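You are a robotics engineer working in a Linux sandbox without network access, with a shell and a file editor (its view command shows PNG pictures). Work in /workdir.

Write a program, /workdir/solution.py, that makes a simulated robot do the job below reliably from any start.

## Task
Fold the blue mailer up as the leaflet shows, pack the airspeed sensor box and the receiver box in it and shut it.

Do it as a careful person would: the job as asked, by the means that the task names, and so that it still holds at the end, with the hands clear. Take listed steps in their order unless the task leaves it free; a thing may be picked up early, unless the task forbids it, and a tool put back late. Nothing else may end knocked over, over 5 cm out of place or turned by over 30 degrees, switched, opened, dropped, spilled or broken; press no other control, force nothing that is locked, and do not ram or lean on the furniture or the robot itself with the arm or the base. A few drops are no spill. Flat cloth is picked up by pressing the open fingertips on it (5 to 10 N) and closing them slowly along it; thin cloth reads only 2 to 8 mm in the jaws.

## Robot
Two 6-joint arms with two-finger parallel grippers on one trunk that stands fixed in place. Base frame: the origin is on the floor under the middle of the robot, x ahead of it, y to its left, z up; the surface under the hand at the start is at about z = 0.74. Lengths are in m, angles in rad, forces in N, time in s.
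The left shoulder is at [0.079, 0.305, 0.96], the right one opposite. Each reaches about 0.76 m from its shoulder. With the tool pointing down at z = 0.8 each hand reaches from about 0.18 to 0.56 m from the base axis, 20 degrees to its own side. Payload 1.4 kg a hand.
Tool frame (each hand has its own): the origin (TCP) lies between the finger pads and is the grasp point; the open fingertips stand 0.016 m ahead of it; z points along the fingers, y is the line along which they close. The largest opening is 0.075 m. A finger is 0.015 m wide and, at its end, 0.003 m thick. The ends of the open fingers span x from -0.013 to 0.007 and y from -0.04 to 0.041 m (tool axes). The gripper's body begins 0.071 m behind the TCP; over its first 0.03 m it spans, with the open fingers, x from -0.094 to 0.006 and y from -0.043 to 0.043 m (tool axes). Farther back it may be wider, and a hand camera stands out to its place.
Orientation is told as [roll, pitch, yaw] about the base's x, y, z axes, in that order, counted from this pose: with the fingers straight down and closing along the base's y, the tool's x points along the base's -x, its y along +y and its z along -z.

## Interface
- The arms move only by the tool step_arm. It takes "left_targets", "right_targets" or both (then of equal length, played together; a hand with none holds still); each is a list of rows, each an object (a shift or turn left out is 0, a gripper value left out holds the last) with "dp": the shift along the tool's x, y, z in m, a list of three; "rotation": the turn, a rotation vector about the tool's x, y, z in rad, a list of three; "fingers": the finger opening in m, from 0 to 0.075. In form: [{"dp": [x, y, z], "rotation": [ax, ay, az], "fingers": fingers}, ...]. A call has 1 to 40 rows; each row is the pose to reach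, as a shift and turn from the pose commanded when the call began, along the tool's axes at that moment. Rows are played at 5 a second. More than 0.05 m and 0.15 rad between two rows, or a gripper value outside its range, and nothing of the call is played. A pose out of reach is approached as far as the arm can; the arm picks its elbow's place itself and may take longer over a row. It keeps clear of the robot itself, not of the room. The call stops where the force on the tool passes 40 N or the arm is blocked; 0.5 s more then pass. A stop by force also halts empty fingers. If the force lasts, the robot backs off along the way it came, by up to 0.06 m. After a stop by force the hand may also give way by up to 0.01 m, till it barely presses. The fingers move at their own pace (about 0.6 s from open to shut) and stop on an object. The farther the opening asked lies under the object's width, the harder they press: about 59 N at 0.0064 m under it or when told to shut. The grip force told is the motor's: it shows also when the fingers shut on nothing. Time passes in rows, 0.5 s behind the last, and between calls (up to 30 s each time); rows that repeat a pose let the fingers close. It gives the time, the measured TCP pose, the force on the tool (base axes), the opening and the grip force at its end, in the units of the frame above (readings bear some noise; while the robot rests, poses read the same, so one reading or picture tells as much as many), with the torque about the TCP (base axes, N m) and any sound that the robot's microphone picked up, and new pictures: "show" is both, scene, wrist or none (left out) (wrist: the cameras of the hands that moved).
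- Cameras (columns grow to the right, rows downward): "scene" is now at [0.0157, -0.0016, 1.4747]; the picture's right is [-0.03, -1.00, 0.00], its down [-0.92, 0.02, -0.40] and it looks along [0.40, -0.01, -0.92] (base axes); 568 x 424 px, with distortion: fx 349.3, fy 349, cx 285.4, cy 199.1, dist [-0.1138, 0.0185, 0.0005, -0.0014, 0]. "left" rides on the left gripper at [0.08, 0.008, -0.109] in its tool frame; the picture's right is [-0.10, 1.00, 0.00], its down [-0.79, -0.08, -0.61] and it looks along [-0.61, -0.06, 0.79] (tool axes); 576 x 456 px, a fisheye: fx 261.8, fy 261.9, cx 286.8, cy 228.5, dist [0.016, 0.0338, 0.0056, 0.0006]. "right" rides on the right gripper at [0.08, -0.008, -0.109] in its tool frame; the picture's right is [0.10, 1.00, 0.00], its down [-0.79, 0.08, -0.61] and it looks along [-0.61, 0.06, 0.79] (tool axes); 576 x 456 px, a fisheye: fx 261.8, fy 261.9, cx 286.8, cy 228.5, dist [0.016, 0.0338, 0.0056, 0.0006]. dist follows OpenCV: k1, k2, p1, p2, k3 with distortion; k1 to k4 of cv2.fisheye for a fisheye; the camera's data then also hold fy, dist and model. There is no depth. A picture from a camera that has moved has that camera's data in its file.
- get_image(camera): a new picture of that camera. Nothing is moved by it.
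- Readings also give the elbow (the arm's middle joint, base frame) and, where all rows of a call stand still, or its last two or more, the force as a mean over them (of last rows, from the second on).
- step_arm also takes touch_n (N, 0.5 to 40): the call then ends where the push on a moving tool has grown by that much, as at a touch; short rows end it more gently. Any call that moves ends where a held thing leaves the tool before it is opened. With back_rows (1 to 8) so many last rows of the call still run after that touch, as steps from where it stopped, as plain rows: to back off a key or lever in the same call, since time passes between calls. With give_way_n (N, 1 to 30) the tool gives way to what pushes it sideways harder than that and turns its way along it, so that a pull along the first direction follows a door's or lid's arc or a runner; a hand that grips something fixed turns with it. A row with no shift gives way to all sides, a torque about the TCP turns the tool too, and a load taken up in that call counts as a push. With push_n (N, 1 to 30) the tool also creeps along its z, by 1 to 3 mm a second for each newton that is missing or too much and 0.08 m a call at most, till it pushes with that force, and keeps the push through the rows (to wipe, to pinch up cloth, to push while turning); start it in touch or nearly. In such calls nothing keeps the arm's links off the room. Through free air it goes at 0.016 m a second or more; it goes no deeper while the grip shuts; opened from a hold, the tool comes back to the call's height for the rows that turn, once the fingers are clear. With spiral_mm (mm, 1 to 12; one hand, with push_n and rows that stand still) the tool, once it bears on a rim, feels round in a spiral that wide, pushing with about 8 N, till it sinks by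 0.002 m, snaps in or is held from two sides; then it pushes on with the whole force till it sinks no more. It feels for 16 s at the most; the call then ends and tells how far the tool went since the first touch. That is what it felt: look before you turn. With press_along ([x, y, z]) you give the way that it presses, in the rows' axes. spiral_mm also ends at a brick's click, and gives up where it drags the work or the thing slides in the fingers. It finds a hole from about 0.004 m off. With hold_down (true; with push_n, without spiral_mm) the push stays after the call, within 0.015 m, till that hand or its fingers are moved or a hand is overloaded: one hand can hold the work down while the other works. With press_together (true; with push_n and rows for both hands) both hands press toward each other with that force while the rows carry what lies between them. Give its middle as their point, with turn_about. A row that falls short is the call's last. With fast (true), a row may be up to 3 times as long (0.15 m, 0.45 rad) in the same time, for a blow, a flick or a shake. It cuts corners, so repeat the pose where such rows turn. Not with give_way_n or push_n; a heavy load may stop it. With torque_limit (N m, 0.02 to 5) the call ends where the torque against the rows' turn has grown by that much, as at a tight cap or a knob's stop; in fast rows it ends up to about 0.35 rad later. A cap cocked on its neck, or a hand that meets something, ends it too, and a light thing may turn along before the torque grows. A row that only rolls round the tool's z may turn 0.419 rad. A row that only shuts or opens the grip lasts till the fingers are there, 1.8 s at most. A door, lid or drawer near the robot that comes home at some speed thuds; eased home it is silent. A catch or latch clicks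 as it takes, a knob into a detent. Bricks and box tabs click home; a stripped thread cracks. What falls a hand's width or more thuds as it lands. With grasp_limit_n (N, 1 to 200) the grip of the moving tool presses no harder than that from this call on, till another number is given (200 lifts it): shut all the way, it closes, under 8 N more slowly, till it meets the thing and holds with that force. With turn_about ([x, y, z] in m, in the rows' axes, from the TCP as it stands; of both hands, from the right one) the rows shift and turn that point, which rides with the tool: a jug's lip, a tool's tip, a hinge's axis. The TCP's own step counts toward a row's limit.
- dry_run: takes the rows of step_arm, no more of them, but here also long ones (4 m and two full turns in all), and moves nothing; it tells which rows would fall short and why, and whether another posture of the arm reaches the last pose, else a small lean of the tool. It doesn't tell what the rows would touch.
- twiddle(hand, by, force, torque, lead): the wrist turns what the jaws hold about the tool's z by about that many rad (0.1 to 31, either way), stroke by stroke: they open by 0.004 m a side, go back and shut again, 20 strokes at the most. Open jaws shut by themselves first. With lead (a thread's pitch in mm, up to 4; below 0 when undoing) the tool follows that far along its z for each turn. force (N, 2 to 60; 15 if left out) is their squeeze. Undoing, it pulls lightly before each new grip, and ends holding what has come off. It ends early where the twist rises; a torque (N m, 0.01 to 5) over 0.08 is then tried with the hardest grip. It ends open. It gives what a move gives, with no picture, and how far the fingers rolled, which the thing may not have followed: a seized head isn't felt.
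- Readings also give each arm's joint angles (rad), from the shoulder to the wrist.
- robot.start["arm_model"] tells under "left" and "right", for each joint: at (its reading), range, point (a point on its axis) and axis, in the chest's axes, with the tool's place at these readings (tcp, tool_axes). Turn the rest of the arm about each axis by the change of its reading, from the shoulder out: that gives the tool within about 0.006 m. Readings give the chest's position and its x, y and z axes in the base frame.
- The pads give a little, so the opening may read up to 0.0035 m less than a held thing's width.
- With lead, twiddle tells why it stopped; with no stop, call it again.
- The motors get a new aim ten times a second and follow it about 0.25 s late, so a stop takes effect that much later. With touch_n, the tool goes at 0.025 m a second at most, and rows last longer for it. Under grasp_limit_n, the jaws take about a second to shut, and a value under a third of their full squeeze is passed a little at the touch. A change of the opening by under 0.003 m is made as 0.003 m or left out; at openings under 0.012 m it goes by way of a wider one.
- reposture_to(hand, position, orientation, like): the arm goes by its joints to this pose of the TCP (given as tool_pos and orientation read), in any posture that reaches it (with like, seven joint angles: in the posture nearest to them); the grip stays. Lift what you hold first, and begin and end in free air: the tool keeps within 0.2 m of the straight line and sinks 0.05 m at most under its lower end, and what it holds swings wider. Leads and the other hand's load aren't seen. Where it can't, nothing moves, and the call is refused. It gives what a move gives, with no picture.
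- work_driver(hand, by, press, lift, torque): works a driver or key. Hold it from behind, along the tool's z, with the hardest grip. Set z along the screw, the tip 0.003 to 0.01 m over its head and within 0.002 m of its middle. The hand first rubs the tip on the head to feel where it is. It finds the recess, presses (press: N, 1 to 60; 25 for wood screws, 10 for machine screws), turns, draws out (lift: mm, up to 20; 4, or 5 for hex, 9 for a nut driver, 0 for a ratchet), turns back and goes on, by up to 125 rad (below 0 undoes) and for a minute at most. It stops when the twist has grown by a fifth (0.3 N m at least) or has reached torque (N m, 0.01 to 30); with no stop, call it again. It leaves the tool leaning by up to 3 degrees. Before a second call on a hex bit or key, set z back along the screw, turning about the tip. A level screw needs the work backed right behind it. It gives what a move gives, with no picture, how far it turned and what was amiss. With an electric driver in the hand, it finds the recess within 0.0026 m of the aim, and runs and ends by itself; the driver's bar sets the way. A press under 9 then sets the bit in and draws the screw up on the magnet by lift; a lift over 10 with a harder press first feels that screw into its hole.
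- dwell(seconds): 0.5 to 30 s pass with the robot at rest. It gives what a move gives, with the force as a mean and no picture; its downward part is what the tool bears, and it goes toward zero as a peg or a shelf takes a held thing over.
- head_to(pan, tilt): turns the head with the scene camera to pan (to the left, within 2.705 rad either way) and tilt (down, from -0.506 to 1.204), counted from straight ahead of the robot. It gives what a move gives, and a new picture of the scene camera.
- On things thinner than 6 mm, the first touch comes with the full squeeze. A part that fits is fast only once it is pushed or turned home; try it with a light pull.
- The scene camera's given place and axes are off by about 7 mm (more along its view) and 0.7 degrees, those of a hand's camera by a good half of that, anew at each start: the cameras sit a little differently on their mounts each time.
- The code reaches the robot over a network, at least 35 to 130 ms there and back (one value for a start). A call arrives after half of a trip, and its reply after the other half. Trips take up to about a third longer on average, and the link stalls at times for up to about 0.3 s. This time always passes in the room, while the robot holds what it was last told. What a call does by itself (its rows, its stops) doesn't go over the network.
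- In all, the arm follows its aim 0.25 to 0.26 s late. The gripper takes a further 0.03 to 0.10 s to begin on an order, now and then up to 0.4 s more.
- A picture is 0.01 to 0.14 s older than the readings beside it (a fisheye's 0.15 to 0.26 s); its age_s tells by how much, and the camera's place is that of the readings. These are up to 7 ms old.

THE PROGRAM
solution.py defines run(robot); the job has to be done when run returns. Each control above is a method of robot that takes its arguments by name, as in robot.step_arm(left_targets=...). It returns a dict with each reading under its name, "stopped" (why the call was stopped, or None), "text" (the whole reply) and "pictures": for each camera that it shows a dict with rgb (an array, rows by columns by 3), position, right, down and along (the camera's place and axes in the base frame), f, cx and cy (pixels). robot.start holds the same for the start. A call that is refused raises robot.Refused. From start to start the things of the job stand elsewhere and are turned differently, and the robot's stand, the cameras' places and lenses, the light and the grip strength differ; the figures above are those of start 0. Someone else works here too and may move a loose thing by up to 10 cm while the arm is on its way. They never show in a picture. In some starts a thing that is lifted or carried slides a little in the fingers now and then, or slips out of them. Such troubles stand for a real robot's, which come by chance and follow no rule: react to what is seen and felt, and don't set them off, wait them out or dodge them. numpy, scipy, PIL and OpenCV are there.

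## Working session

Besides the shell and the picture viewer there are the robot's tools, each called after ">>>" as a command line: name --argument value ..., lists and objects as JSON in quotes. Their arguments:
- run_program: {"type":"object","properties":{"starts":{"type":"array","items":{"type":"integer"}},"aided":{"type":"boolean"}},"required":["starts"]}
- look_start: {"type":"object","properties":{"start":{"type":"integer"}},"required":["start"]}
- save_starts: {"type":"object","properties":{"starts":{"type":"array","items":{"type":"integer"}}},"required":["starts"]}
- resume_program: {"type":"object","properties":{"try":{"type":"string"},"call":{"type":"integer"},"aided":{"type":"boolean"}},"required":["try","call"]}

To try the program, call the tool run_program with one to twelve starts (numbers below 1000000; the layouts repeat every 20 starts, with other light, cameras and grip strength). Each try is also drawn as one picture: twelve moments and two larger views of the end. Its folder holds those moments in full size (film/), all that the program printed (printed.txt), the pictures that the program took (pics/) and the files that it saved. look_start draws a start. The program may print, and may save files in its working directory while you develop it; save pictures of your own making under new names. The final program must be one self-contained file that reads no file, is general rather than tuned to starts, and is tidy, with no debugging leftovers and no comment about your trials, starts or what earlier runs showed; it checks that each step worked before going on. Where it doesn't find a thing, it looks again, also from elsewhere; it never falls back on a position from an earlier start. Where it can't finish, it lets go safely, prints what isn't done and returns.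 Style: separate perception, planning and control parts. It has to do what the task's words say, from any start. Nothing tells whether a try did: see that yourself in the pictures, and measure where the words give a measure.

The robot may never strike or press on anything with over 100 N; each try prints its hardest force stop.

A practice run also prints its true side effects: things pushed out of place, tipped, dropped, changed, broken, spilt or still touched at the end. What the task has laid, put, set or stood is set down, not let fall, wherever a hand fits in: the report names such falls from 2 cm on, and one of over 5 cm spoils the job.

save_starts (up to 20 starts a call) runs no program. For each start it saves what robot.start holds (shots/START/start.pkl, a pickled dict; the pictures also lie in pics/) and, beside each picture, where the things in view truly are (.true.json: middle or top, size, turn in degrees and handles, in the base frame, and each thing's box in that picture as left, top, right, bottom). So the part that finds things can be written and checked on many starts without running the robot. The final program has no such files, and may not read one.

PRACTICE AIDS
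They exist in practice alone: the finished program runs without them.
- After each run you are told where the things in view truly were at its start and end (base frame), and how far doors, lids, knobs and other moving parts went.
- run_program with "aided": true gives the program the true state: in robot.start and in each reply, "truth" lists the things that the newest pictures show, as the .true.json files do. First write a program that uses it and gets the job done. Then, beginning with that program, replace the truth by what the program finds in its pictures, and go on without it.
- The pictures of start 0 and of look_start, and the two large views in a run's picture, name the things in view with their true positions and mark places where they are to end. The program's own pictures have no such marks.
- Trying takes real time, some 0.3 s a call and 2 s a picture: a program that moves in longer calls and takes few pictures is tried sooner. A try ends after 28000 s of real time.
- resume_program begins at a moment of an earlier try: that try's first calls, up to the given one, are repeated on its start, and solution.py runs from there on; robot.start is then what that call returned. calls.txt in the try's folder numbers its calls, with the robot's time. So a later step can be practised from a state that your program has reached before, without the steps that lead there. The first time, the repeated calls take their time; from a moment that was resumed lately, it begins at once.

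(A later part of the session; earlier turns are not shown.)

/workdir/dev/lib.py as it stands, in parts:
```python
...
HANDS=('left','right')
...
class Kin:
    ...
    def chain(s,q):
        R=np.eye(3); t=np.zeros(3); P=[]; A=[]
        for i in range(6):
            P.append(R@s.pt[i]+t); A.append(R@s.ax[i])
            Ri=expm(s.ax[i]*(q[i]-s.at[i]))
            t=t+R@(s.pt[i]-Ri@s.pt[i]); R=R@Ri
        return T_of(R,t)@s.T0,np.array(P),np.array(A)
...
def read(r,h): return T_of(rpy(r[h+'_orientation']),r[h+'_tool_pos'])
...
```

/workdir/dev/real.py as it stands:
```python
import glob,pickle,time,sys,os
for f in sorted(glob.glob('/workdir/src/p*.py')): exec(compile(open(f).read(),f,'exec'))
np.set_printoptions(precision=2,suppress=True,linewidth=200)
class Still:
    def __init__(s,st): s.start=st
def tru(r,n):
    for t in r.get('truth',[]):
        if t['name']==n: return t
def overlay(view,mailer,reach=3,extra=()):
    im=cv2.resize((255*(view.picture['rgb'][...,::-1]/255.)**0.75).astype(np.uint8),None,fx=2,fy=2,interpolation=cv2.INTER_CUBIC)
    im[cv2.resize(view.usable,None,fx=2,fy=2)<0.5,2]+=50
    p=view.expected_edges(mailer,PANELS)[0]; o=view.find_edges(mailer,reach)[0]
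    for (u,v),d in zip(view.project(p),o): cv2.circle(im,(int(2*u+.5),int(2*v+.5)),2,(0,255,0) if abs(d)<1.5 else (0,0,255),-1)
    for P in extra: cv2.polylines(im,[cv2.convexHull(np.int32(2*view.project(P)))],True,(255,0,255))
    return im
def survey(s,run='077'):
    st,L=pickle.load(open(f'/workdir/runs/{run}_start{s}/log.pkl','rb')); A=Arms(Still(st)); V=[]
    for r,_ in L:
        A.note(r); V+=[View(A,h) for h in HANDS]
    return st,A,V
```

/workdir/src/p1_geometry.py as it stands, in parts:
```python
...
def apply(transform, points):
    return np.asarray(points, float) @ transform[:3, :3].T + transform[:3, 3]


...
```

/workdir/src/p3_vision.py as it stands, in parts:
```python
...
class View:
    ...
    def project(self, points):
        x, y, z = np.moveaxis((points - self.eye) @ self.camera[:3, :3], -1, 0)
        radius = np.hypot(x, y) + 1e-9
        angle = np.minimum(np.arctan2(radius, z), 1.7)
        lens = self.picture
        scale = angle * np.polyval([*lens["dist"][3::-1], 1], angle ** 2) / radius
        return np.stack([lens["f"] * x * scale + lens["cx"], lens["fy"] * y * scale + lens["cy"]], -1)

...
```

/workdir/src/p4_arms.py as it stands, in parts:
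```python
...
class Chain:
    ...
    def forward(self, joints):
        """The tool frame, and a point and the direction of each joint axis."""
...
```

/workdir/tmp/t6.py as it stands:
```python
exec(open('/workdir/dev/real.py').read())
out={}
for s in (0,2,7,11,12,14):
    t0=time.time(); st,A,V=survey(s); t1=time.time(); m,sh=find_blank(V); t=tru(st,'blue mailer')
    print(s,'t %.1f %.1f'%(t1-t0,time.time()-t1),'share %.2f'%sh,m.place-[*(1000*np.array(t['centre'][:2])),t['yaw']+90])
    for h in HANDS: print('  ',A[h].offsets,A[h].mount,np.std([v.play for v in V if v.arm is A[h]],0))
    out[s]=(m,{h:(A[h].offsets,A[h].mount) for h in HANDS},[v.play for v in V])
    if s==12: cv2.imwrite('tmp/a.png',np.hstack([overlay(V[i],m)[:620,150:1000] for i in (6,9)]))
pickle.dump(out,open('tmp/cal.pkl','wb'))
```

```bash
cd /workdir; cat dev/seq.py; for r in 041 070 071 073 076; do echo "=== $r"; cat runs/${r}_start9/solution.py; done
```

```text
from ops import *
K=('B','F','L','rBE','rFE','rO','rP','rI','lBE','lFE','lO','lP','lI')
def down(w,F): return W(w.p,w.R,(0,0,-F),w.at,w.f)
def s_tilt(g,h):
    o=OT[h]
    g.do(**{h:[wingw(h,75,15,push=0)]}); up(g,o,0.07)
    g.do(**{o:[P(o,0,60,80,90,-8,25)]})
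    shift(g,h,0.41,0.0); g.rep('moved',h)
    hold(g,o,-84,45,(90,-14,25),F=14); g.sync()
    g.do(**{h:[tiltw(h,*a) for a in ((0,75,15),(15,65,14),(30,55,12),(45,45,11),(60,35,10),(78,22,8))]})
    g.do(**{h:[tiltw(h,*a) for a in ((60,35,10),(45,45,11),(34,52,12))]})
    up(g,o,0.07)
    g.do(**{h:[tiltw(h,*a) for a in ((17,64,14),(0,75,15))]}); g.rep('0',h); g.sync()
def s_back(g,h):
    o=OT[h]
    g.do(**{o:[P(o,-60,170,100,90,0,15),P(o,0,200,70,0,15,0)]})
    hold(g,o,0,185,(0,15,0)); g.sync()
    g.do(**{h:[wingw(h,80,13),wingw(h,100,5),wingw(h,120,-3),wingw(h,130,-5),down(wingw(h,143,-5),10)]}); g.rep('140',h)
    g.wait(30); g.rep('held',h)
    g.do(**{h:[wingw(h,122,-5,push=0.5),wingw(h,104,-5,push=0.2),wingw(h,94,-3,push=0)]})
    w=g.w[h]; g.do(**{h:[W(w.p,w.R,at=w.at,f=0.05)]},hold=3)
    g.do(**{h:[W(w.p-0.045*w.R[:,2],w.R,at=w.at)]})
    g.do(**{h:[P(h,20,200,130,0,40,0),P(h,-20,180,120,60,0,15),P(h,-110,100,100,90,-10,15,f=0)]}); g.rep('rest',h); g.sync()
def s_front(g,h):
    o=OT[h]
    up(g,o,0.08); g.do(**{o:[P(o,-10,190,90,90,-10,35),P(o,10,58,90,90,-10,35)]}); hold(g,o,18,55,(90,-10,35),F=22); g.sync()
    th=tang(g.r).get('F',35)
    a=edgew(h,th,18,gap=12,push=0); b=W(a.p+[0,0,0.04],a.R,at=a.at,f=0)
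    g.do(**{h:[b,a]})
    g.do(**{h:[edgew(h,*a) for a in ((th,18),(45,16),(57,14),(68,13))]+[facew(h,82,r=51,pitch=36),facew(h,95),facew(h,110),facew(h,125),facew(h,143,push=3)]}); g.rep('140',h)
    g.wait(30); g.rep('hold',h)
    g.do(**{h:[facew(h,120,push=0.4),facew(h,95,push=0.2),facew(h,70,push=0)]}); up(g,h); g.rep('rest',h); g.sync()
def s_ears(g,h):
    a={'F':84,'B':84}
    g.do(**{h:[P(h,-60,120,120,70,0,25),P(h,0,200,90,20,45,10),P(h,70,175,40,12,62,5)]})
    for ear in ('BE','FE'):
        ws=earpath(h,a,ear); w=ws[0]; s=1 if h=='left' else -1
        g.do(**{h:[W(w.p+[0,s*0.035,0.005],w.R,at=w.at),w]})
        g.do(**{h:ws[1:]}); g.rep('130',h,only=K); g.wait(10)
        yaw=-25 if ear=='BE' else -8; A={'F':90,'B':90}
        g.do(**{h:[earw(h,A,ear,118,yaw,56,zz=10),earw(h,A,ear,100,yaw,54,zz=6,push=0.5),P(h,0,125,14,yaw,54,5),P(h,0,170,40,yaw,58,5)]}); g.rep('off',h,only=K)
def s_pry(g,h):
    g.do(**{h:[P(h,0,230,60,0,20,5,f=0.05)]}); g.sync()
    Q=lambda d,z,a,b:P(h,0,223.6+d,z,0,5,0,F=(0,-a,b),at=(0,0.025,0.012),f=0.05)
    pry2(g,h,Q,60,40,F=9)
def s_raise(g,h):
    S=lambda y,z,F=0:P(h,0,y,z,0,52,15,F=(0,0,F),f=0,at=(0.003,0.002,0.012))
    g.do(**{h:[S(250,45),S(246,8)]}); g.do(**{h:[S(240,1,-1),S(214,1,-1),S(203,12),flapw(h,20,10,52,15)]},ds=0.012); g.rep('20',h,only=K)
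    for A in ((40,16,58,22,0),(56,24,62,25,0.02),(72,33,58,25,0.06),(82,45,46,25,0.066)):
        g.do(**{h:[flapw(h,*A)]}); g.rep(str(A[:2]),h,only=K)
def wallw(h,wall,th,yaw,y=80,r=34,gap=0,push=1.0,roll=66):
    sg=1 if wall=='B' else -1
    p=on(h,{wall:th},wall,sg*(56.4+r),y,-gap,0,0,F=(0,0,push))
    return W(p.p,att(yaw,roll,5,h),p.F,(-0.0025+sg*0.0055,0,0.012),0)
def s_upright(g,h):
    s=1 if h=='left' else -1
    for wall,yaw,y in (('B',12,82),('F',-18,82)):
        w=wallw(h,wall,76,yaw,y,gap=12,push=0); e=wallw(h,wall,80,yaw,y,gap=8,push=0)
        g.do(**{h:[W(w.p+[0,s*0.075,0.0],w.R,at=w.at),w,wallw(h,wall,97,yaw,y)]},ds=0.02); g.rep('97',h,only=K)
        g.do(**{h:[e,W(e.p+[0,s*0.075,0],e.R,at=e.at)]},ds=0.02); g.rep('off',h,only=K)
def rollw(h,O,P_,I,s,r=42,pitch=25,push=1.0,roll=None):
    """Inner fingertip on the inner wall's back, outer one on the outer wall."""
    a={'O':O,'P':P_,'I':I}; sg=1 if h=='left' else -1
    p=on(h,a,'I',-9,163+s,-0.5,0,0,F=(0,0,push*0.075/(s*MM))); q=on(h,a,'O',0,93.2+r,0,0,0).p
    d=(q-p.p)*[1,sg,1]; f=np.hypot(d[1],d[2]); ro=np.degrees(np.arctan2(-d[2],d[1]))
    return W(p.p,att(0,ro if roll is None else roll,pitch,h),p.F*(0.5 if roll is None else 1),(0.002,-sg*f/2,0.012),f)

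def sq(h,z,f,y=90,F=0,pitch=25,roll=0): return P(h,0,y,z,0,roll,pitch,F=(0,0,-F),f=f,at=(0.002,0,0.012))
def s_raise(g,h):
    S=lambda y,z,F=0:P(h,0,y,z,0,52,15,F=(0,0,F),f=0,at=(0.003,0.002,0.012))
    g.do(**{h:[S(250,45),S(246,8)]}); g.do(**{h:[S(240,1,-1),S(214,1,-1),S(203,12),flapw(h,20,10,52,15)]},ds=0.012); g.rep('20',h,only=K)
    g.do(**{h:[flapw(h,40,12,58,22,s=32),flapw(h,60,14,60,25,0.02,s=26),flapw(h,76,20,60,25,0.04,s=22)]}); g.rep('76',h,only=K)
def s_roll(g,h):
    for A in ((86,40,30,24),(86,55,42,26),(86,70,56,28)):
        g.do(**{h:[rollw(h,*A)]}); g.rep(str(A),h,only=K)
    g.do(**{h:[sq(h,41,0.024,y=86)]}); g.rep('24',h,only=K)
    g.do(**{h:[sq(h,36,0.0)]},hold=5,grasp_limit_n=8,show='wrist'); g.rep('shut',h,only=K); print(g.r[h+'_gripper_width'],g.r[h+'_finger_force'])
    g.do(**{h:[sq(h,34,0.0,F=6)]},hold=3); g.rep('down',h,only=K)
    g.do(**{h:[sq(h,36,0.035)]},hold=5,grasp_limit_n=200); g.do(**{h:[sq(h,110,0.035)]},show='both'); g.rep('off',h,only=K)
def earpath(h,a,ear):
    wall=ear[0]; A=lambda e:{**a,wall:np.interp(e,[0,90],[a[wall],84])}
    yaws=(12,12,5,-5,-15,-24,-28,-30) if ear=='BE' else (-15,-15,-15,-12,-10,-8,-5,-3)
    return [earw(h,A(e),ear,e,y,62,zz=z,gap=0 if e else 12,push=(e>0)+1.5*(e>140)) for e,y,z in zip((0,15,40,65,90,112,130,146),yaws,(32,32,30,26,22,18,16,16))]
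def s_ears(g,h):
    a={'F':84,'B':84}
    g.do(**{h:[P(h,-60,120,120,70,0,25),P(h,0,200,90,20,45,10),P(h,70,175,40,12,62,5)]})
    for ear in ('BE','FE'):
        ws=earpath(h,a,ear); w=ws[0]; s=1 if h=='left' else -1
        g.do(**{h:[W(w.p+[0,s*0.035,0.005],w.R,at=w.at),w]})
        g.do(**{h:ws[1:]}); g.rep('140',h,only=K); g.wait(30); g.rep('held',h,only=K)
        yaw=-25 if ear=='BE' else -8
        g.do(**{h:[earw(h,a,ear,122,yaw,60,zz=14),earw(h,a,ear,100,yaw,58,zz=12,push=0.5),P(h,0,125,18,yaw,58,5),P(h,0,170,40,yaw,58,5)]}); g.rep('off',h,only=K)
def s_roll(g,h):
    for A in ((88,50,14,22),(88,75,20,22),(88,82,45,27),(88,86,66,32)):
        g.do(**{h:[rollw(h,*A,r=36,push=2)]}); g.rep(str(A),h,only=K)
    g.do(**{h:[sq(h,30,0.024,y=86,F=2)]}); g.rep('24',h,only=K)
    g.do(**{h:[sq(h,28,0.0)]},hold=5,grasp_limit_n=15,show='wrist'); g.rep('shut',h,only=K); print(g.r[h+'_gripper_width'],g.r[h+'_finger_force'])
    g.do(**{h:[sq(h,26,0.0,F=6)]},hold=3); g.rep('down',h,only=K)
    g.do(**{h:[sq(h,30,0.035)]},hold=5,grasp_limit_n=200); g.do(**{h:[sq(h,110,0.035)]},show='both'); g.rep('off',h,only=K)
def rp(g,h,t,only=K): g.rep(t+f" w{g.r[h+'_gripper_width']*1e3:.1f} ft{g.r[h+'_ft_force']}",h,only=only)
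def s_roll(g,h):
    k=[h[0]+n for n in 'OPI']+['B','F',h[0]+'BE',h[0]+'FE']
    g.do(**{h:[rollw(h,*A,r=36,push=2) for A in ((88,50,14,22),(88,75,20,22))]}); rp(g,h,'a',k)
    g.do(**{h:[rollw(h,*A,r=36,push=2) for A in ((88,82,45,27),(88,86,66,32))]+[sq(h,26,0.024,y=86)]}); rp(g,h,'b',k)
    g.do(**{h:[sq(h,26,0.0,y=88)]},hold=5,grasp_limit_n=35); rp(g,h,'shut',k)
    for i in range(6):
        if g.r[h+'_gripper_width']<0.0105: break
        g.do(**{h:[sq(h,26,0.0,y=90,F=4)]},hold=8); rp(g,h,'more',k)
    g.do(**{h:[sq(h,26,0.0,F=10)]},hold=5,grasp_limit_n=5); rp(g,h,'5N',k)
    g.do(**{h:[sq(h,20,0.0,F=12)]},hold=5,ds=0.003); rp(g,h,'wipe',k)
    g.do(**{h:[sq(h,30,0.03)]},hold=3,grasp_limit_n=200); g.do(**{h:[sq(h,95,0.03)]}); rp(g,h,'open',k)
def s_click(g,h):
    T=lambda z,F=0:P(h,-10,87,z,0,0,18,F=(0,0,-F),f=0,at=(0.002,0,0.012))
    g.do(**{h:[T(90)]},hold=3); g.do(**{h:[T(70),T(66,10)]},hold=3,ds=0.01); rp(g,h,'press')
    g.do(**{h:[T(68),T(100)]})
def s_pry(g,h,top=65,F=10):
    g.do(**{h:[P(h,0,230,60,0,20,5,f=0.07)]}); g.sync()
    Q=lambda d,z,a,b:P(h,0,223.6+d,z,0,5,0,F=(0,-a,b),at=(0,0.035,0.012),f=0.07)
    pry2(g,h,Q,62,top,F=F,step=10); rp(g,h,'rest',('lI','lP','lO','rI','rP','rO'))
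def s_pry(g,h,top=62,F=10,x=-6):
    g.do(**{h:[P(h,0,230,60,0,20,5,f=0.05)]}); g.sync()
    Q=lambda d,z,a,b:P(h,x,223.6+d,z,0,np.interp(-d,[4,30],[5,24]),0,F=(0,-a,b),at=(0,0.025,0.012),f=0.05)
    pry2(g,h,Q,62,top,F=F,step=10); rp(g,h,'rest',('lI','lP','lO','rI','rP','rO'))
def flapw(h,O,P_,I,roll,pitch,f=0,s=45,push=1.0):
    p=on(h,{'O':O,'P':P_,'I':I},'I',np.interp(O,[20,80],[0,-9]),163+s,-1,0,0,F=(0,0,push))
    return W(p.p,att(0,roll,pitch,h),p.F,(0.002,(f/2+0.001)*(1 if h=='right' else -1),0.012),f)
RAISE=((20,9,12,52,15,0),(42,9,14,56,24,0),(64,9,14,56,30,0.03),(86,10,14,54,30,0.06),(88,32,14,50,30,0.072))
ROLL=((88,55,16,45),(88,68,32,45),(88,72,55,44),(88,74,78,43))
def s_raise(g,h):
    S=lambda y,z,F=0:P(h,0,y,z,0,52,15,F=(0,0,F),f=0,at=(0.003,0.002,0.012))
    g.do(**{h:[S(250,45),S(246,8)]}); g.do(**{h:[S(240,1,-2),S(214,1,-2),S(207,10),flapw(h,*RAISE[0])]},ds=0.012)
    g.do(**{h:[flapw(h,*A) for A in RAISE[1:]]}); rp(g,h,'up',kk(h))
def kk(h): return [h[0]+n for n in 'OPI']+['B','F',h[0]+'BE',h[0]+'FE']
def inw(h,y,z,Fo,Fu,f=0.034,roll=0,pitch=27):
    return P(h,-9,y,z,0,roll,pitch,F=(0,Fo,Fu),f=f,at=(0.002,-f/2,0.012))
def s_roll(g,h):
    k=kk(h)
    for A in ROLL:
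        g.do(**{h:[rollw(h,*A,r=np.interp(A[2],[30,80],[42,26]),push=1.5,pitch=27)]}); rp(g,h,str(A),k)
    g.do(**{h:[inw(h,76,24,4,0)]}); rp(g,h,'4',k)
    g.do(**{h:[inw(h,82,26,7,2),inw(h,85,27,9,4)]},hold=4); rp(g,h,'9',k)
    g.do(**{h:[inw(h,85,27,9,4)]},hold=4); rp(g,h,'9',k)
    g.do(**{h:[inw(h,85,25,6,0),inw(h,85,22,5,-6)]},hold=4); rp(g,h,'down',k)
    g.do(**{h:[inw(h,85,22,2,-1),inw(h,76,26,0,0),inw(h,76,95,0,0)]}); rp(g,h,'off',k)
RAISE=((20,9,12,52,15,0,40),(42,9,14,56,24,0,32),(64,9,14,58,28,0.02,24),(84,12,14,58,28,0.04,18))
ROLL=((88,45,16,16),(88,78,22,18),(88,84,45,24),(88,86,66,30))
def s_roll(g,h):
    k=kk(h)
    for A in ROLL:
        g.do(**{h:[rollw(h,*A,r=np.interp(A[2],[20,66],[40,32]),push=2,pitch=27)]}); rp(g,h,str(A),k)
    g.do(**{h:[inw(h,77,34,5,0)]}); rp(g,h,'5',k)
    g.do(**{h:[inw(h,82,38,9,3),inw(h,85,40,11,5)]},hold=4); rp(g,h,'11',k)
    g.do(**{h:[inw(h,85,40,11,5)]},hold=4); rp(g,h,'11',k)
    g.do(**{h:[inw(h,85,38,7,0),inw(h,85,35,6,-7)]},hold=4); rp(g,h,'down',k)
    g.do(**{h:[inw(h,85,35,2,-1),inw(h,76,38,0,0),inw(h,76,95,0,0)]}); rp(g,h,'off',k)
def sq(h,z,f,y=90,F=0,pitch=27,roll=0): return P(h,-9,y,z,0,roll,pitch,F=(0,0,-F),f=f,at=(0.002,0,0.012))
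def wgw(h,a,e,yaw,roll=68,pitch=5,r=42,x=184,gap=0,push=1.0):
    p=on(h,{**a,'W':e},'W',x,82+r,-gap,0,0,F=(0,0,push*0.075/(r*MM)))
    return W(p.p,att(yaw,roll,pitch,h),p.F,(-0.0025+np.interp(e,[50,120],[0.0055,-0.0055]),0,0.012),0)
WING=((0,12),(20,12),(45,5),(70,-5),(92,-15),(115,-24),(135,-30),(152,-33),(168,-35))
BOX={'B':89,'L':-1,'F':89}
for c_ in 'lr': BOX.update({c_+'O':90,c_+'P':82,c_+'I':98,c_+'BE':90,c_+'FE':90})
def tkw(h,T,p,fam=1,L=-3,r=42,y=55,f=0,push=1.0):
    """Pinch on the tuck; the hand lies in its plane, p degrees outward from its tip."""
    a={'B':89,'L':L,'T':T}; s=1 if h=='left' else -1
    R=frames(a)['T'][:3,:3]@Ry(90)@att(90*fam,0,p*fam,h)
    w=on(h,a,'T',229.2+r,y,1.3,0,0,F=(0,0,0)); return W(w.p,R,w.F,(0,0,0.004),f)
def tentw(h,L,T,r=38,y=10,roll=None,f=None,pitch=32,F=(0,0,0),gap=0):
    """Front fingertip on the tuck, r from the crease; symmetric pinch across the crease unless roll and f are given."""
    a={'B':89.3,'L':L,'T':T}; p=on(h,a,'T',229.2+r,y,-gap,0,0).p; q=on(h,a,'L',229.2-r,y,-gap,0,0).p; d=q-p
    R=att(90,np.degrees(np.arctan2(-d[2],d[0])) if roll is None else roll,pitch,h); f=np.linalg.norm(d) if f is None else f
    return W(p,R,F,(0.002,-np.sign(R[0,1])*f/2,0.012),f)
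def lidw(h,L,a=25,y=20,F=0,gap=0,roll=0):
    p=on(h,{'B':89.3,'L':L},'L',229.2-a,y,-gap,0,0).p
    return W(p,att(90,roll,20,h),(0,0,-F),(0.002,0,0.012),0)
def rearw(h,L,roll,f,a=45,y=10,pitch=32,F=0,gap=0):
    p=on(h,{'B':89.3,'L':L},'L',229.2-a,y,-gap,0,0).p; R=att(90,roll,pitch,h)
    return W(p,R,(0,0,-F),(0.002,np.sign(R[0,1])*f/2,0.012),f)
=== 041
import sys; sys.path.insert(0,'/workdir/dev')
from ops import *
def run(robot):
    g=Dev(robot); h='right'
    try:
        g.do(left=[P('left',60,200,170,0,12,10,f=0)],right=[P(h,120,200,170,0,12,10,f=0)])
        drag(g,0.27,0.0,-6)
        g.do(right=[P(h,150,150,80,0,5,0,f=0.075)])
        hold(g,'left',170,50,(90,-12,25),F=18)
        Q=lambda d,z,a,b:P(h,186,136+d,z,0,5,0,F=(0,-a,b),at=LOW,f=0.075)
        pry(g,h,Q,54,38)
        up(g,'left'); hold(g,'left',0,50,(90,-8,33)); g.rep('held'); g.sync()
        w=0.024; lo=(0,w/2,0.012); psi=18; e=-3
        R=lambda om,y,z,tau,**k:on(h,{'W':om},'W',188,y+e,z,psi,90-tau,**k)
        def S(y,z,F=0): a=R(42,0,0,0,at=lo,f=w); a.p=P(h,188,y+e,z).p; a.F=np.array([0,0,F]); return a
        g.do(right=[S(150,50),S(148,8)],show='wrist'); g.rep('pre')
        g.do(right=[S(144,2,-1),S(124,2,-1)],ds=0.01); g.rep('in')
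        g.do(right=[R(32,124,-1,6,at=lo),R(32,112,-1,2,at=lo)],ds=0.008,show='wrist'); g.rep('up')
        g.do(right=[R(32,112,7,0,f=0.014),R(32,112,1.3,0,f=0)],ds=0.004,hold=4,show='wrist'); g.rep('grip'); print(g.r['right_gripper_width'],g.r['right_finger_force'])
        G=lambda th,om:on(h,{'B':th,'W':om},'W',188,112+e,1.3,psi,90,f=0)
        for a,b in (((10,28),(22,25)),((34,22),(45,20)),((60,17),(75,15))):
            g.do(right=[G(*a),G(*b)],show='scene'); g.rep(str(b))
    finally: g.save()
=== 070
import sys; sys.path.insert(0,'/workdir/dev')
from seq import *
def run(robot):
    g=Dev(robot,'069',139); h='left'; o='right'; k=kk(h)
    try:
        g.do(left=[sq(h,30,0.028,y=83,F=2),sq(h,16,0.032,y=81,F=4)],hold=2); rp(g,h,'deep',k)
        g.do(left=[sq(h,22,0.0,y=84,F=-2)],hold=5,grasp_limit_n=200); rp(g,h,'shut',k)
        for i in range(8):
            w=g.r[h+'_gripper_width']
            if w<0.0105: break
            g.do(**{h:[sq(h,22,0.0,y=94.5-w*500,F=-3)]},hold=10); rp(g,h,'more %.0f'%g.r[h+'_finger_force'],k)
        g.do(**{h:[sq(h,22,0.0,F=6)]},hold=5,grasp_limit_n=5); rp(g,h,'5N',k)
        g.do(**{h:[sq(h,18,0.0,F=12)]},hold=10,ds=0.003); rp(g,h,'wipe',k)
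        g.do(**{h:[sq(h,24,0.03)]},hold=3,grasp_limit_n=200); g.do(**{h:[sq(h,95,0.03)]}); rp(g,h,'open',k)
        s_click(g,h)
    finally: g.save()
=== 071
import sys; sys.path.insert(0,'/workdir/dev')
from seq import *
def run(robot):
    g=Dev(robot,'070',147); h='left'; o='right'; k=('B','L','T','lW','rW'); a={'B':88.5,'L':-1}
    try:
        g.sync(); w=wgw(h,a,0,12,gap=14,push=0)
        g.do(left=[P(h,-20,150,120,0,30,15),P(h,10,190,130,10,60,5),W(w.p+[0,0.05,0],w.R,at=w.at),w])
        for e,y in WING[1:]:
            g.do(left=[wgw(h,a,e,y)]); rp(g,h,str(e),k)
        g.wait(15); rp(g,h,'held',k)
        g.do(left=[wgw(h,a,135,-30,push=.5),wgw(h,a,105,-20,push=0.2),wgw(h,a,80,-10,push=0),P(h,-10,150,130,0,60,5)],show='both'); rp(g,h,'off',k)
    finally: g.save()
=== 073
import sys; sys.path.insert(0,'/workdir/dev')
from seq import *
def run(robot):
    g=Dev(robot,'072',163); h='right'; o='left'; k=('B','L','T','lW','rW','F'); a={'B':88.5,'L':-1}
    try:
        w=wgw(h,a,0,12,62,gap=14,push=0)
        g.do(right=[P(h,10,170,140,10,55,5),W(w.p+[0,-0.028,0.015],w.R,at=w.at),w])
        g.do(right=[wgw(h,a,e,y,65) for e,y in WING[1:-1]+((161,-34),)]); rp(g,h,'161',k)
        g.wait(15); rp(g,h,'held',k)
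        g.do(right=[wgw(h,a,135,-30,push=.5),wgw(h,a,105,-20,push=0.2),wgw(h,a,80,-10,push=0),P(h,-10,150,130,0,60,5),P(h,-30,230,170,0,40,5)]); rp(g,h,'off',k)
        up(g,o,0.1); g.do(left=[P(o,-40,120,170,60,0,25)],show='scene'); g.sync(); rp(g,o,'free',k)
        h='left'
        w=tkw(h,0,52,L=-1,y=48,f=0.04); 
        g.do(left=[P(h,0,170,260,90,0,45,f=0.04),W(w.p-0.06*w.R[:,2],w.R,at=w.at,f=0.04),w],show='both'); rp(g,h,'at',k)
        g.do(left=[tkw(h,0,52,L=-1,y=48)],hold=4); rp(g,h,'pinch',k)
        for T,L in ((20,-3),(45,-5),(70,-8),(88,-9)):
            g.do(left=[down(tkw(h,T,52,L=L,y=48),4)]); rp(g,h,str(T),k)
        g.wait(10); rp(g,h,'held',k)
        g.do(left=[down(tkw(h,55,52,L=-2,y=48),1)]); rp(g,h,'back',k)
        g.do(left=[tkw(h,55,52,L=-2,y=48,f=0.04)],hold=3); w=g.w[h]
        g.do(left=[W(w.p-0.06*w.R[:,2],w.R,at=w.at,f=0.04)],show='both'); rp(g,h,'rest',k)
    finally: g.save()
=== 076
import sys; sys.path.insert(0,'/workdir/dev')
from seq import *
def run(robot):
    g=Dev(robot,'075',180); h='left'; k=('B','L','T','lW','rW','F')
    try:
        ws=[tentw(h,L,T,r=50,roll=ro,f=f,F=(0,0,-F)) for L,T,ro,f,F in ((1,55,0,.06,0),(4,75,4,.06,1.5),(8,97,8,.06,2.5),(12,120,14,.056,2.5))]
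        ws+=[tentw(h,15,124,r=48,F=(0,0,-2.5))]+[tentw(h,L,124,r=r,F=(0,0,-2)) for L,r in ((30,47),(45,46),(57,45),(65,45))]
        g.do(left=ws,hold=0); rp(g,h,'65',k)
        g.do(left=[rearw(h,67,-25,0.046,F=2),rearw(h,70,-10,0.052,F=2)],hold=0,show='wrist'); rp(g,h,'70',k)
        g.do(left=[rearw(h,78,5,0.052,F=2),rearw(h,88,10,0.04,F=3)],hold=0); rp(g,h,'88',k)
        g.do(left=[rearw(h,90,10,0.04,F=6)],hold=3); rp(g,h,'6N',k)
        g.do(left=[rearw(h,90,10,0.04,F=0),rearw(h,90,10,0.04,gap=60)],show='both'); rp(g,h,'off',k)
        g.wait(20); rp(g,h,'wait',k)
    finally: g.save()
```

View /workdir/tmp/a.png

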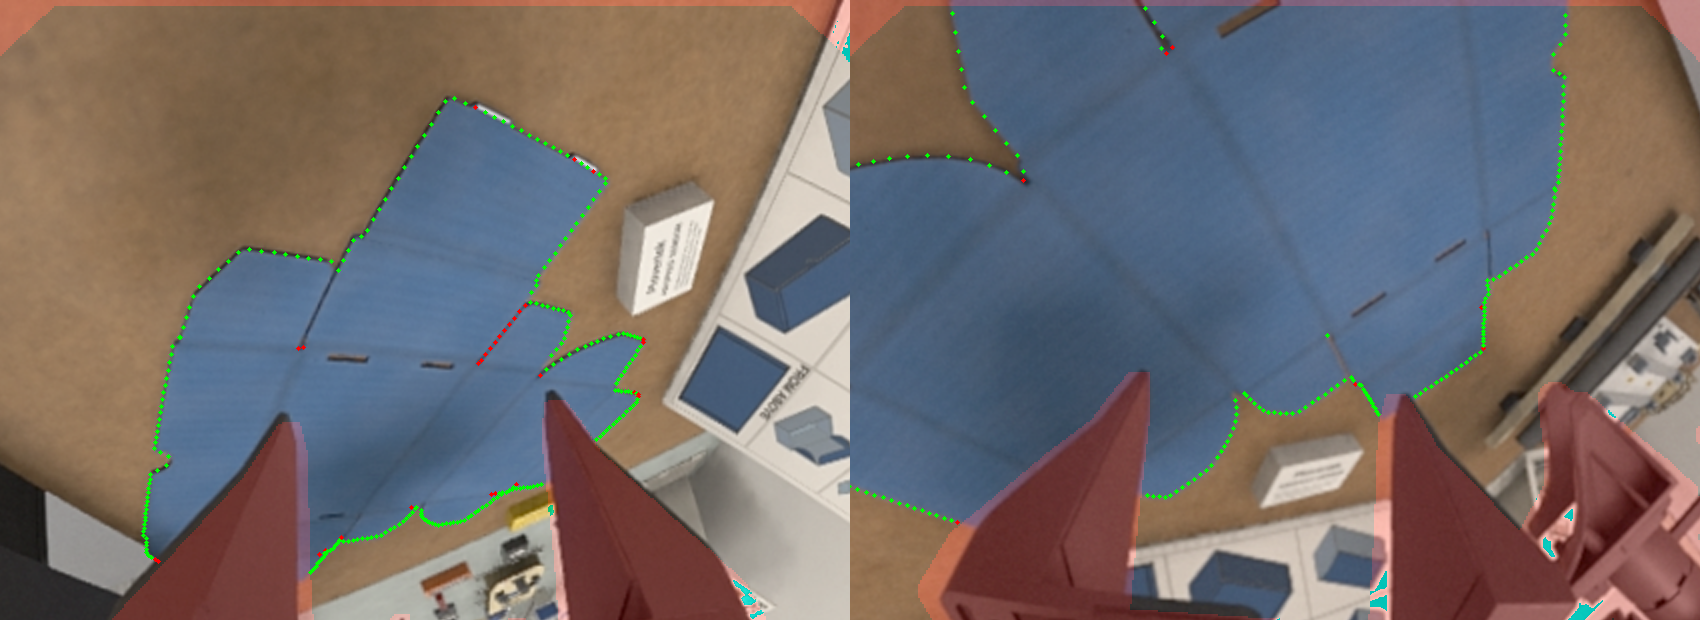

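View /workdir/start0/pics/000_scene.png

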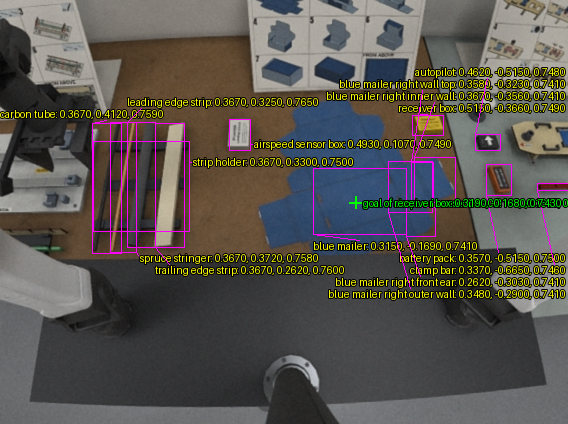

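```bash
cd /workdir; cat solution.py | tail -40; cat dev/geo.py dev/mock.py dev/mock2.py dev/mos.py; ls runs | tail -12; ls runs/076_start9; cat runs/076_start9/calls.txt | tail -5
```

```text
import pickle,time
exec(open('/workdir/src/p1_geometry.py').read()); exec(open('/workdir/src/p4_arms.py').read())
SURVEY=[(330,170,220,0,10,15),(400,190,200,45,0,25),(430,150,160,90,0,25),(350,115,110,90,-20,30),(380,130,90,20,30,10),(430,140,100,10,55,10),(370,130,80,-15,55,10),(390,110,100,0,0,27),(430,220,130,0,15,0),(300,230,170,20,20,25)]
def run(robot):
    t=time.time(); A=Arms(robot); log=[]
    for i,p in enumerate(SURVEY):
        r=A.play({h:[aim(*p,opening=0 if i==7 else 75).for_hand(h)] for h in HANDS},rest=3,show='wrist')
        log.append((r,{h:(A[h].planned,A[h].joints) for h in HANDS}))
    pickle.dump((robot.start,log),open('log.pkl','wb')); print(t%10000,time.time()%10000,r['time'])
from lib import *
from scipy.spatial import ConvexHull
MM=1e-3
def rect(x0,x1,y0,y1): return [(x0,y0),(x1,y0),(x1,y1),(x0,y1)]
def sym(p): return p+[(x,-y) for x,y in p[::-1]]
PAN={}   # name: parent, hinge point, axis, outline
PAN['base']=(None,None,None,rect(-56.4,56.4,-93.2,93.2))
PAN['F']=('base',(-56.4,0),(0,1),sym([(-109.5,0),(-112.4,7),(-119.5,10),(-119.5,90),(-56.4,90)]))
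PAN['B']=('base',(56.4,0),(0,-1),rect(56.4,119.3,-90,90))
PAN['L']=('B',(119.3,0),(0,-1),rect(119.3,229.2,-82,82))
PAN['T']=('L',(229.2,0),(0,-1),sym([(229.2,77.6),(268,77.6),(278,75),(285.3,67.6),(288,57.6)]))
for c,s in (('l',1),('r',-1)):
    m=lambda p:[(x,s*y) for x,y in p]
    ear=[(59.6,90),(117.2,90),(115.6,119),(101.2,141.6),(60,141.6)]
    PAN[c+'BE']=('B',(0,s*90),(s,0),m(ear)); PAN[c+'FE']=('F',(0,s*90),(s,0),m([(-x,y) for x,y in ear]))
    PAN[c+'O']=('base',(0,s*93.2),(s,0),m(rect(-57.2,57.2,93.2,156.3)))
    PAN[c+'P']=(c+'O',(0,s*156.3),(s,0),m(rect(-53.4,53.4,156.3,163)))
    PAN[c+'I']=(c+'P',(0,s*163),(s,0),m([(-53.4,163),(53.4,163),(50.6,223.6),(-50.6,223.6)]))
    PAN[c+'W']=('L',(0,s*82),(s,0),m([(120.4,82),(126.8,100),(135,111.5),(144,120),(156,129),(168.8,136),(204,136),(223,84),(223,82)]))
def frames(a):
    T={}
    for n,(par,p,ax,_) in PAN.items():
        if par is None: T[n]=np.eye(4); continue
        p=np.array([*p,1.3])*MM; R=expm(np.radians(a.get(n,0))*np.array([*ax,0.])); T[n]=T[par]@T_of(R,p-R@p)
    return T
def polys(a):
    T=frames(a); return {n:app(T[n],np.c_[np.array(v[3]),np.full(len(v[3]),1.3)]*MM) for n,v in PAN.items()}
def _grid(o):
    o=np.array(o,np.float32); lo,hi=o.min(0),o.max(0)
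    P=[(x,y) for x in np.arange(lo[0],hi[0],4) for y in np.arange(lo[1],hi[1],4) if cv2.pointPolygonTest(o,(float(x),float(y)),False)>0]
    for a,b in zip(o,np.roll(o,-1,0)): P+=list(a+(b-a)*np.linspace(0,1,int(np.linalg.norm(b-a)/2)+2)[:,None])
    return np.c_[np.array(P),np.full(len(P),1.3)]*MM
GRID={n:_grid(v[3]) for n,v in PAN.items()}
def boxp(x0,x1,y0,y1,z0,z1): return np.array([(x,y,z) for x in(x0,x1) for y in(y0,y1) for z in(z0,z1)],float)
def parts(w):
    w=w*500; o={}
    for s,c in ((1,'+'),(-1,'-')):
        sec=lambda z,x0,x1,t:[(x,s*(w+y),z) for x in(x0,x1) for y in(0,t)]
        o['tip'+c]=np.array(sec(12,-8,3,2.3)+sec(0,-18,4,4))
        o['fin'+c]=np.array(sec(0,-18,4,4)+sec(-12,-29,4,6)+sec(-42,-55,6,17))
        o['root'+c]=np.array(sec(-42,-55,6,17)+sec(-58,-99,7,23)+sec(-72,-99,8,max(43-w,8) if w>16 else 27))
    o['body']=boxp(-94,6,-43,43,-101,-71)
    t=np.arange(8)*np.pi/4; o['motor']=np.array([(-44+33*np.cos(a),33*np.sin(a),z) for a in t for z in(-101,-270)])
    Rc=Ry(-37.7); o['cam']=boxp(-21,21,-21,21,-25,0)@Rc.T+[80,0,-109]
    o['stalk']=np.vstack([boxp(-15,-10,-6,6,-150,-140),boxp(85,90,-6,6,-145,-135)])
    return {k:v*MM for k,v in o.items()}
def clear(T,w,a,lim=0.008,skip=('tip',)):
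    Fr=frames(a); out=[]; Ti=inv(T)
    for k,V in parts(w).items():
        if k.startswith(skip): continue
        E=ConvexHull(V).equations
        z=app(T,V)[:,2].min()
        if z<lim and not k.startswith('fin'): out.append((k,'table',z))
        for n in PAN:
            d=(app(Ti@Fr[n],GRID[n])@E[:,:3].T+E[:,3]).max(1).min()-0.0013
            if d<lim: out.append((k,n,d))
    return ' '.join(f'{k}/{n}:{d*1e3:.0f}' for k,n,d in sorted(out,key=lambda o:o[2])[:5])
def handgap(T1,w1,T2,w2):
    best=(9,)
    for k,V in parts(w1).items():
        P=app(inv(T2)@T1,np.vstack([V]+[(V*t+np.roll(V,s,0)*(1-t)) for s in range(1,len(V)) for t in (.25,.5)]))
        for k2,V2 in parts(w2).items():
            E=ConvexHull(V2).equations; d=(P@E[:,:3].T+E[:,3]).max(1).min(); best=min(best,(round(d*1e3),k,k2)) if len(best)>1 else (round(d*1e3),k,k2)
    return best
def chest(T,w):
    d=9
    for k,V in parts(w).items():
        P=app(T,np.vstack([V]+[(V*t+np.roll(V,s,0)*(1-t)) for s in range(1,len(V)) for t in (.25,.5)]))
        d=min(d,np.hypot(np.maximum(P[:,0]-0.17,0),np.maximum(np.abs(P[:,2]-0.868)-0.028,0)).min())
    return round(d*1e3)
def draw(a,hands,name='tmp/a.png',views=((0,89.9),(0,0),(90,0),(35,30)),S=1000,size=400):
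    faces=[(P,(200,110,50)) for P in polys(a).values()]
    for T,w in hands:
        for V in parts(w).values():
            H=ConvexHull(V); faces+=[(app(T,V[f]),(110,110,110)) for f in H.simplices]
    ims=[]
    for az,el in views:
        c,s=cs(az); ce,se=cs(el); f=np.array([c*ce,s*ce,-se]); r=np.array([s,-c,0]); u=np.cross(r,f); im=np.full((size,size,3),255,np.uint8); Z=np.full((size,size),9.)
        yy,xx=np.mgrid[:size,:size]
        for P,col in faces:
            Q=P-[0,0,0.08]; uv=np.c_[size/2+S*Q@r,size/2-S*Q@u]; d=Q@f; m=np.zeros((size,size),np.uint8); cv2.fillPoly(m,[uv.round().astype(np.int32)],1); m=m>0
            co=np.linalg.lstsq(np.c_[uv,np.ones(len(uv))],d,rcond=None)[0]; D=np.clip(co[0]*xx[m]+co[1]*yy[m]+co[2],d.min(),d.max()); n=np.linalg.svd(P-P.mean(0))[2][2]
            ok=D<Z[m]; iy,ix=yy[m][ok],xx[m][ok]; Z[iy,ix]=D[ok]; im[iy,ix]=np.array(col)*(0.55+0.6*abs(n@[0.3,0.5,0.8]))
        ims.append(im)
    cv2.imwrite(name,np.hstack(ims))
def att(yaw=0,roll=0,pitch=0,h='right'):
    """Right-hand attitude; mirrored for the left. roll>0 leans the hand outward, pitch>0 camera down."""
    s=1 if h=='right' else -1
    return Rz(s*yaw)@Rx(s*roll)@Ry(-pitch)@R0
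_st=pickle.load(open('/workdir/shots/9/start.pkl','rb')); KIN={h:Kin(_st,h) for h in HANDS}
def reach(h,T,x0=0.39,y0=0):
    k=KIN[h]; Tb=T_of(np.eye(3),[x0,y0,0.74])@T; s=1 if h=='right' else -1
    q,e=k.ik(Tb,[s*0.5,0.6,1.8,0.6,1.57,0],80)
    m=np.minimum(q-k.lo,k.hi-q); return ('FAIL' if e>1e-3 else f'm{m.min():.2f}(j{m.argmin()+1})')+f' ch{chest(Tb,0)}'
# local pre-check of solution.py: python dev/mock.py [run call]
import sys,os,runpy,io,contextlib; sys.path.insert(0,'/workdir/dev')
from h import *
import h as H
class Mock:
    Refused=RuntimeError
    def __init__(s,st):
        s.start=st; s.r=dict(st); s.cmd={h:read(st,h) for h in HANDS}; s.q={h:joints(st,h) for h in HANDS}; s.n=0; s.f={h:st[h+'_gripper_width'] for h in HANDS}
    def step_arm(s,show=None,**kw):
        s.n+=1; worst=(99,); gap=(99,); path={}
        for h in HANDS:
            C=s.cmd[h]; prev=C; path[h]=[]
            for row in kw.get(h+'_targets',[]):
                T=C@T_of(expm(row['rotation']),row['dp']); D=inv(prev)@T; prev=T; s.f[h]=row.get('fingers',s.f[h])
                assert np.linalg.norm(D[:3,3])<0.05 and np.linalg.norm(logm(D[:3,:3]))<0.15,'row too long'
                s.q[h],e=KIN[h].ik(T,s.q[h]); path[h].append((T,s.f[h]))
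            for T,f in path[h][::-3]: worst=min(worst,(chest(T,f),h))
            s.cmd[h]=prev; s.r[h+'_tool_pos']=list(prev[:3,3]); s.r[h+'_orientation']=list(Rot.from_matrix(prev[:3,:3]@R0.T).as_euler('xyz')); s.r[h+'_joint angles']=list(np.insert(s.q[h],2,0))
        n=max(map(len,path.values()))
        for i in range(n-1,-1,-4):
            a,b=[path[h][i] if path[h] else (s.cmd[h],s.f[h]) for h in HANDS]
            if np.linalg.norm(a[0][:3,3]-b[0][:3,3])<0.25: gap=min(gap,handgap(*a,*b))
        if worst[0]<8 or gap[0]<12: print('WARN call',s.n,'chest',worst,'hands',gap,file=sys.stderr)
        s.r=dict(s.r,time=s.r['time']+0.2*n+0.5,text='',stopped=None); return s.r
    def dwell(s,seconds): s.n+=1; s.r=dict(s.r,time=s.r['time']+seconds); return s.r
    def resume(s,r,cmd): s.r=dict(r); s.cmd=dict(cmd); s.q={h:joints(r,h) for h in HANDS}; s.f={h:r[h+'_gripper_width'] for h in HANDS}
st=dict(ST9,truth=pickle.load(open('/workdir/runs/016_start9/log.pkl','rb'))[0]['truth'])
os.chdir('/workdir/tmp'); m=Mock(st)
import ops
H.Dev.sync=lambda s:s.setM(getattr(s,'want',s.M))
with contextlib.redirect_stdout(io.StringIO()): runpy.run_path('/workdir/solution.py')['run'](m)
print('mock ok',m.n,'calls',round(m.r['time']-st['time']),'s')
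import sys,os,runpy,pickle; sys.path.insert(0,'/workdir/dev')
from h import *
import importlib
src=open('/workdir/dev/mock.py').read().split("st=dict(ST9")[0]; exec(src)
os.chdir('/workdir/tmp')
for s in map(int,sys.argv[1:]):
    st=pickle.load(open(f'/workdir/shots/{s}/start.pkl','rb')); m=Mock(st); runpy.run_path('/workdir/solution.py',run_name='sol')['run'](m); print('ok',m.n)
import sys,glob,cv2,numpy as np
# usage: mos.py run cam [last n] : mosaic of a run's pictures
d=sorted(glob.glob(f'/workdir/runs/{sys.argv[1]}*'))[-1]; cam=sys.argv[2]; n=int(sys.argv[3]) if len(sys.argv)>3 else 6
fs=sorted(glob.glob(f'{d}/pics/*_{cam}.png'))[-n:]; ims=[]
for f in fs:
    im=cv2.imread(f)
    if cam=='scene': im=cv2.resize(im[70:290,110:400],None,fx=1.7,fy=1.7,interpolation=cv2.INTER_CUBIC)
    im=(255*(im/255.)**0.7).astype(np.uint8); cv2.putText(im,f[-13:-4],(5,15),0,0.5,(0,255,255)); ims.append(im)
c=min(3,len(ims)); ims+=[ims[0]*0]*(-len(ims)%c)
cv2.imwrite('/workdir/tmp/a.png',np.vstack([np.hstack(ims[i:i+c]) for i in range(0,len(ims),c)]))
071_start9
072_start9
073_start9
074_start9
075_start9
076_start9
077_start0
077_start11
077_start12
077_start14
077_start2
077_start7
calls.txt
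film
film.png
log.pkl
pics
printed.txt
solution.py
states.pkl
182 624.3 s step_arm
183 625.7 s step_arm
184 627.3 s step_arm
185 629.3 s step_arm
186 649.9 s dwell
```

```bash
cd /workdir; python tmp/t6.py; cat > tmp/t7.py <<'E'
exec(open('/workdir/dev/real.py').read())
ims=[]
for s in (0,2,12):
    st,A,V=survey(s)
    row=[]
    for h in HANDS:
        vs=[v for v in V if v.arm is A[h] and v.stance[HANDS.index(h)][2]>70]
        a=np.array([v.picture['rgb'] for v in vs]).astype(np.float32)
        m=np.median(a,0); im=cv2.resize((255*(m[150:300,170:410,::-1]/255)**0.6).astype(np.uint8),None,fx=3,fy=3,interpolation=cv2.INTER_CUBIC)
        v=vs[0]; T=A[h].chain.forward(v.joints)[0]; w=v.stance[HANDS.index(h)][2]
        for sg in (1,-1):
            for p in ((3,sg*w/2,16),(-8,sg*w/2,16),(4,sg*w/2,-12),(6,sg*w/2,-42),(-29,sg*w/2,-12)):
                u=(v.project(apply(T,p))-[170,150]+.5)*3; cv2.circle(im,tuple(np.int32(u)),2,(0,0,255),-1)
        row.append(im); print(w,v.on_tool[:3,3],v.picture['f'],v.picture['cx'],v.picture['cy'])
    ims.append(np.hstack(row))
cv2.imwrite('tmp/a.png',np.vstack(ims))
E
python tmp/t7.py; cat dev/tips.py
```

```text
0 t 0.1 1.5 share 0.94 [-17.37 -14.23  -3.36]
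   [ 2.96 -0.53 -0.1  -2.39 -1.44 -2.04] [ 0.89  2.09 -2.17  0.    0.01  0.01] [0.05 0.02 0.05 0.1  0.15 0.08]
   [-3.83 -0.21  1.17  5.55  0.84  0.38] [ 3.51 -4.98 10.74 -0.22  0.47  0.18] [0.04 0.08 0.08 0.15 0.24 0.09]
2 t 0.2 1.6 share 0.90 [-1.73 -1.78 -0.28]
   [ 0.33 -0.13 -0.12  0.32  1.14  4.19] [ 3.15  0.35  3.8  -0.12  0.13 -0.15] [0.04 0.08 0.09 0.08 0.11 0.13]
   [-0.6  -0.3   0.74  0.5  -0.39  0.19] [ 0.83 -1.54 -3.74 -0.07  0.26  0.17] [0.06 0.04 0.04 0.08 0.13 0.12]
7 t 0.1 1.6 share 0.90 [1.88 8.54 0.76]
   [-1.   -0.21  0.12  0.63  0.89 -2.42] [ 0.48 -2.12  3.22 -0.26  0.13  0.13] [0.05 0.07 0.06 0.09 0.17 0.11]
   [ 0.92 -0.56  0.67 -2.36  0.07  4.75] [-1.29 -0.65  1.55  0.01  0.21  0.33] [0.05 0.02 0.04 0.06 0.11 0.08]
11 t 0.1 1.5 share 0.93 [-9.48  3.57  0.57]
   [-1.35 -0.04 -0.03  4.13 -1.76 -8.09] [ 1.1   1.42 -1.14  0.06 -0.1   0.05] [0.05 0.05 0.06 0.09 0.14 0.08]
   [ 0.95 -0.36  0.62  1.6   1.81  6.03] [ 4.11 -6.83  0.46  0.4  -0.13 -0.16] [0.03 0.08 0.07 0.06 0.1  0.1 ]
12 t 0.1 1.4 share 0.91 [13.61 19.1   4.01]
   [-2.83 -0.45  0.48  1.88  2.86 -0.96] [ 1.33 -0.65 -2.15  0.32 -0.05 -0.09] [0.05 0.04 0.05 0.08 0.15 0.1 ]
   [ 3.41 -0.59  0.25 -6.82  0.24  1.11] [ 2.85  4.89 -7.68 -0.19 -0.19 -0.26] [0.04 0.06 0.07 0.13 0.11 0.12]
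14 t 0.1 1.4 share 0.91 [-3.44  2.45 -0.04]
   [ 0.47 -0.07 -0.23  1.5   1.47 -3.43] [-7.24 -2.19 -0.84 -0.06 -0.01  0.42] [0.05 0.07 0.07 0.08 0.08 0.1 ]
   [-0.1   0.44 -0.4   1.25 -0.75 -1.44] [-0.32 -0.9   4.51 -0.3   0.1   0.06] [0.07 0.04 0.06 0.09 0.16 0.09]
75.0 [  80.66    7.81 -108.88] 261.8 286.8 228.5
75.0 [  79.82   -7.48 -110.29] 261.8 286.8 228.5
75.1 [  80.41    7.92 -108.76] 261.8 286.8 228.5
75.1 [  79.85   -7.75 -110.2 ] 261.8 286.8 228.5
75.1 [  79.96    7.74 -108.21] 261.8 286.8 228.5
75.1 [  79.39   -7.64 -110.61] 261.8 286.8 228.5
from lib import *
rows=[]
for h in HANDS:
    ims=[]
    for i in range(20):
        p=pickle.load(open(f'shots/{i}/start.pkl','rb'))['pictures'][h]
        ims.append(np.hstack([p['rgb'][175:255,180:230],p['rgb'][175:255,335:385]]))
    rows+= [np.hstack(ims[:10]),np.hstack(ims[10:])]
    s=pickle.load(open(f'shots/0/start.pkl','rb'))
    for i in range(3):
        s=pickle.load(open(f'shots/{i}/start.pkl','rb')); p=s['pictures'][h]; C=inv(read(s,h))@camT(p); print(h,C[:3].round(4).tolist(),proj(p,app(inv(C),[[0.003,-0.0375,0.016],[0.003,0.0375,0.016]])).round(1).tolist())
im=np.vstack(rows); im=(255*(im/255.)**0.6).astype(np.uint8)
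cv2.imwrite('tmp/a.png',cv2.resize(im[...,::-1],None,fx=1.8,fy=1.8,interpolation=cv2.INTER_CUBIC))
```

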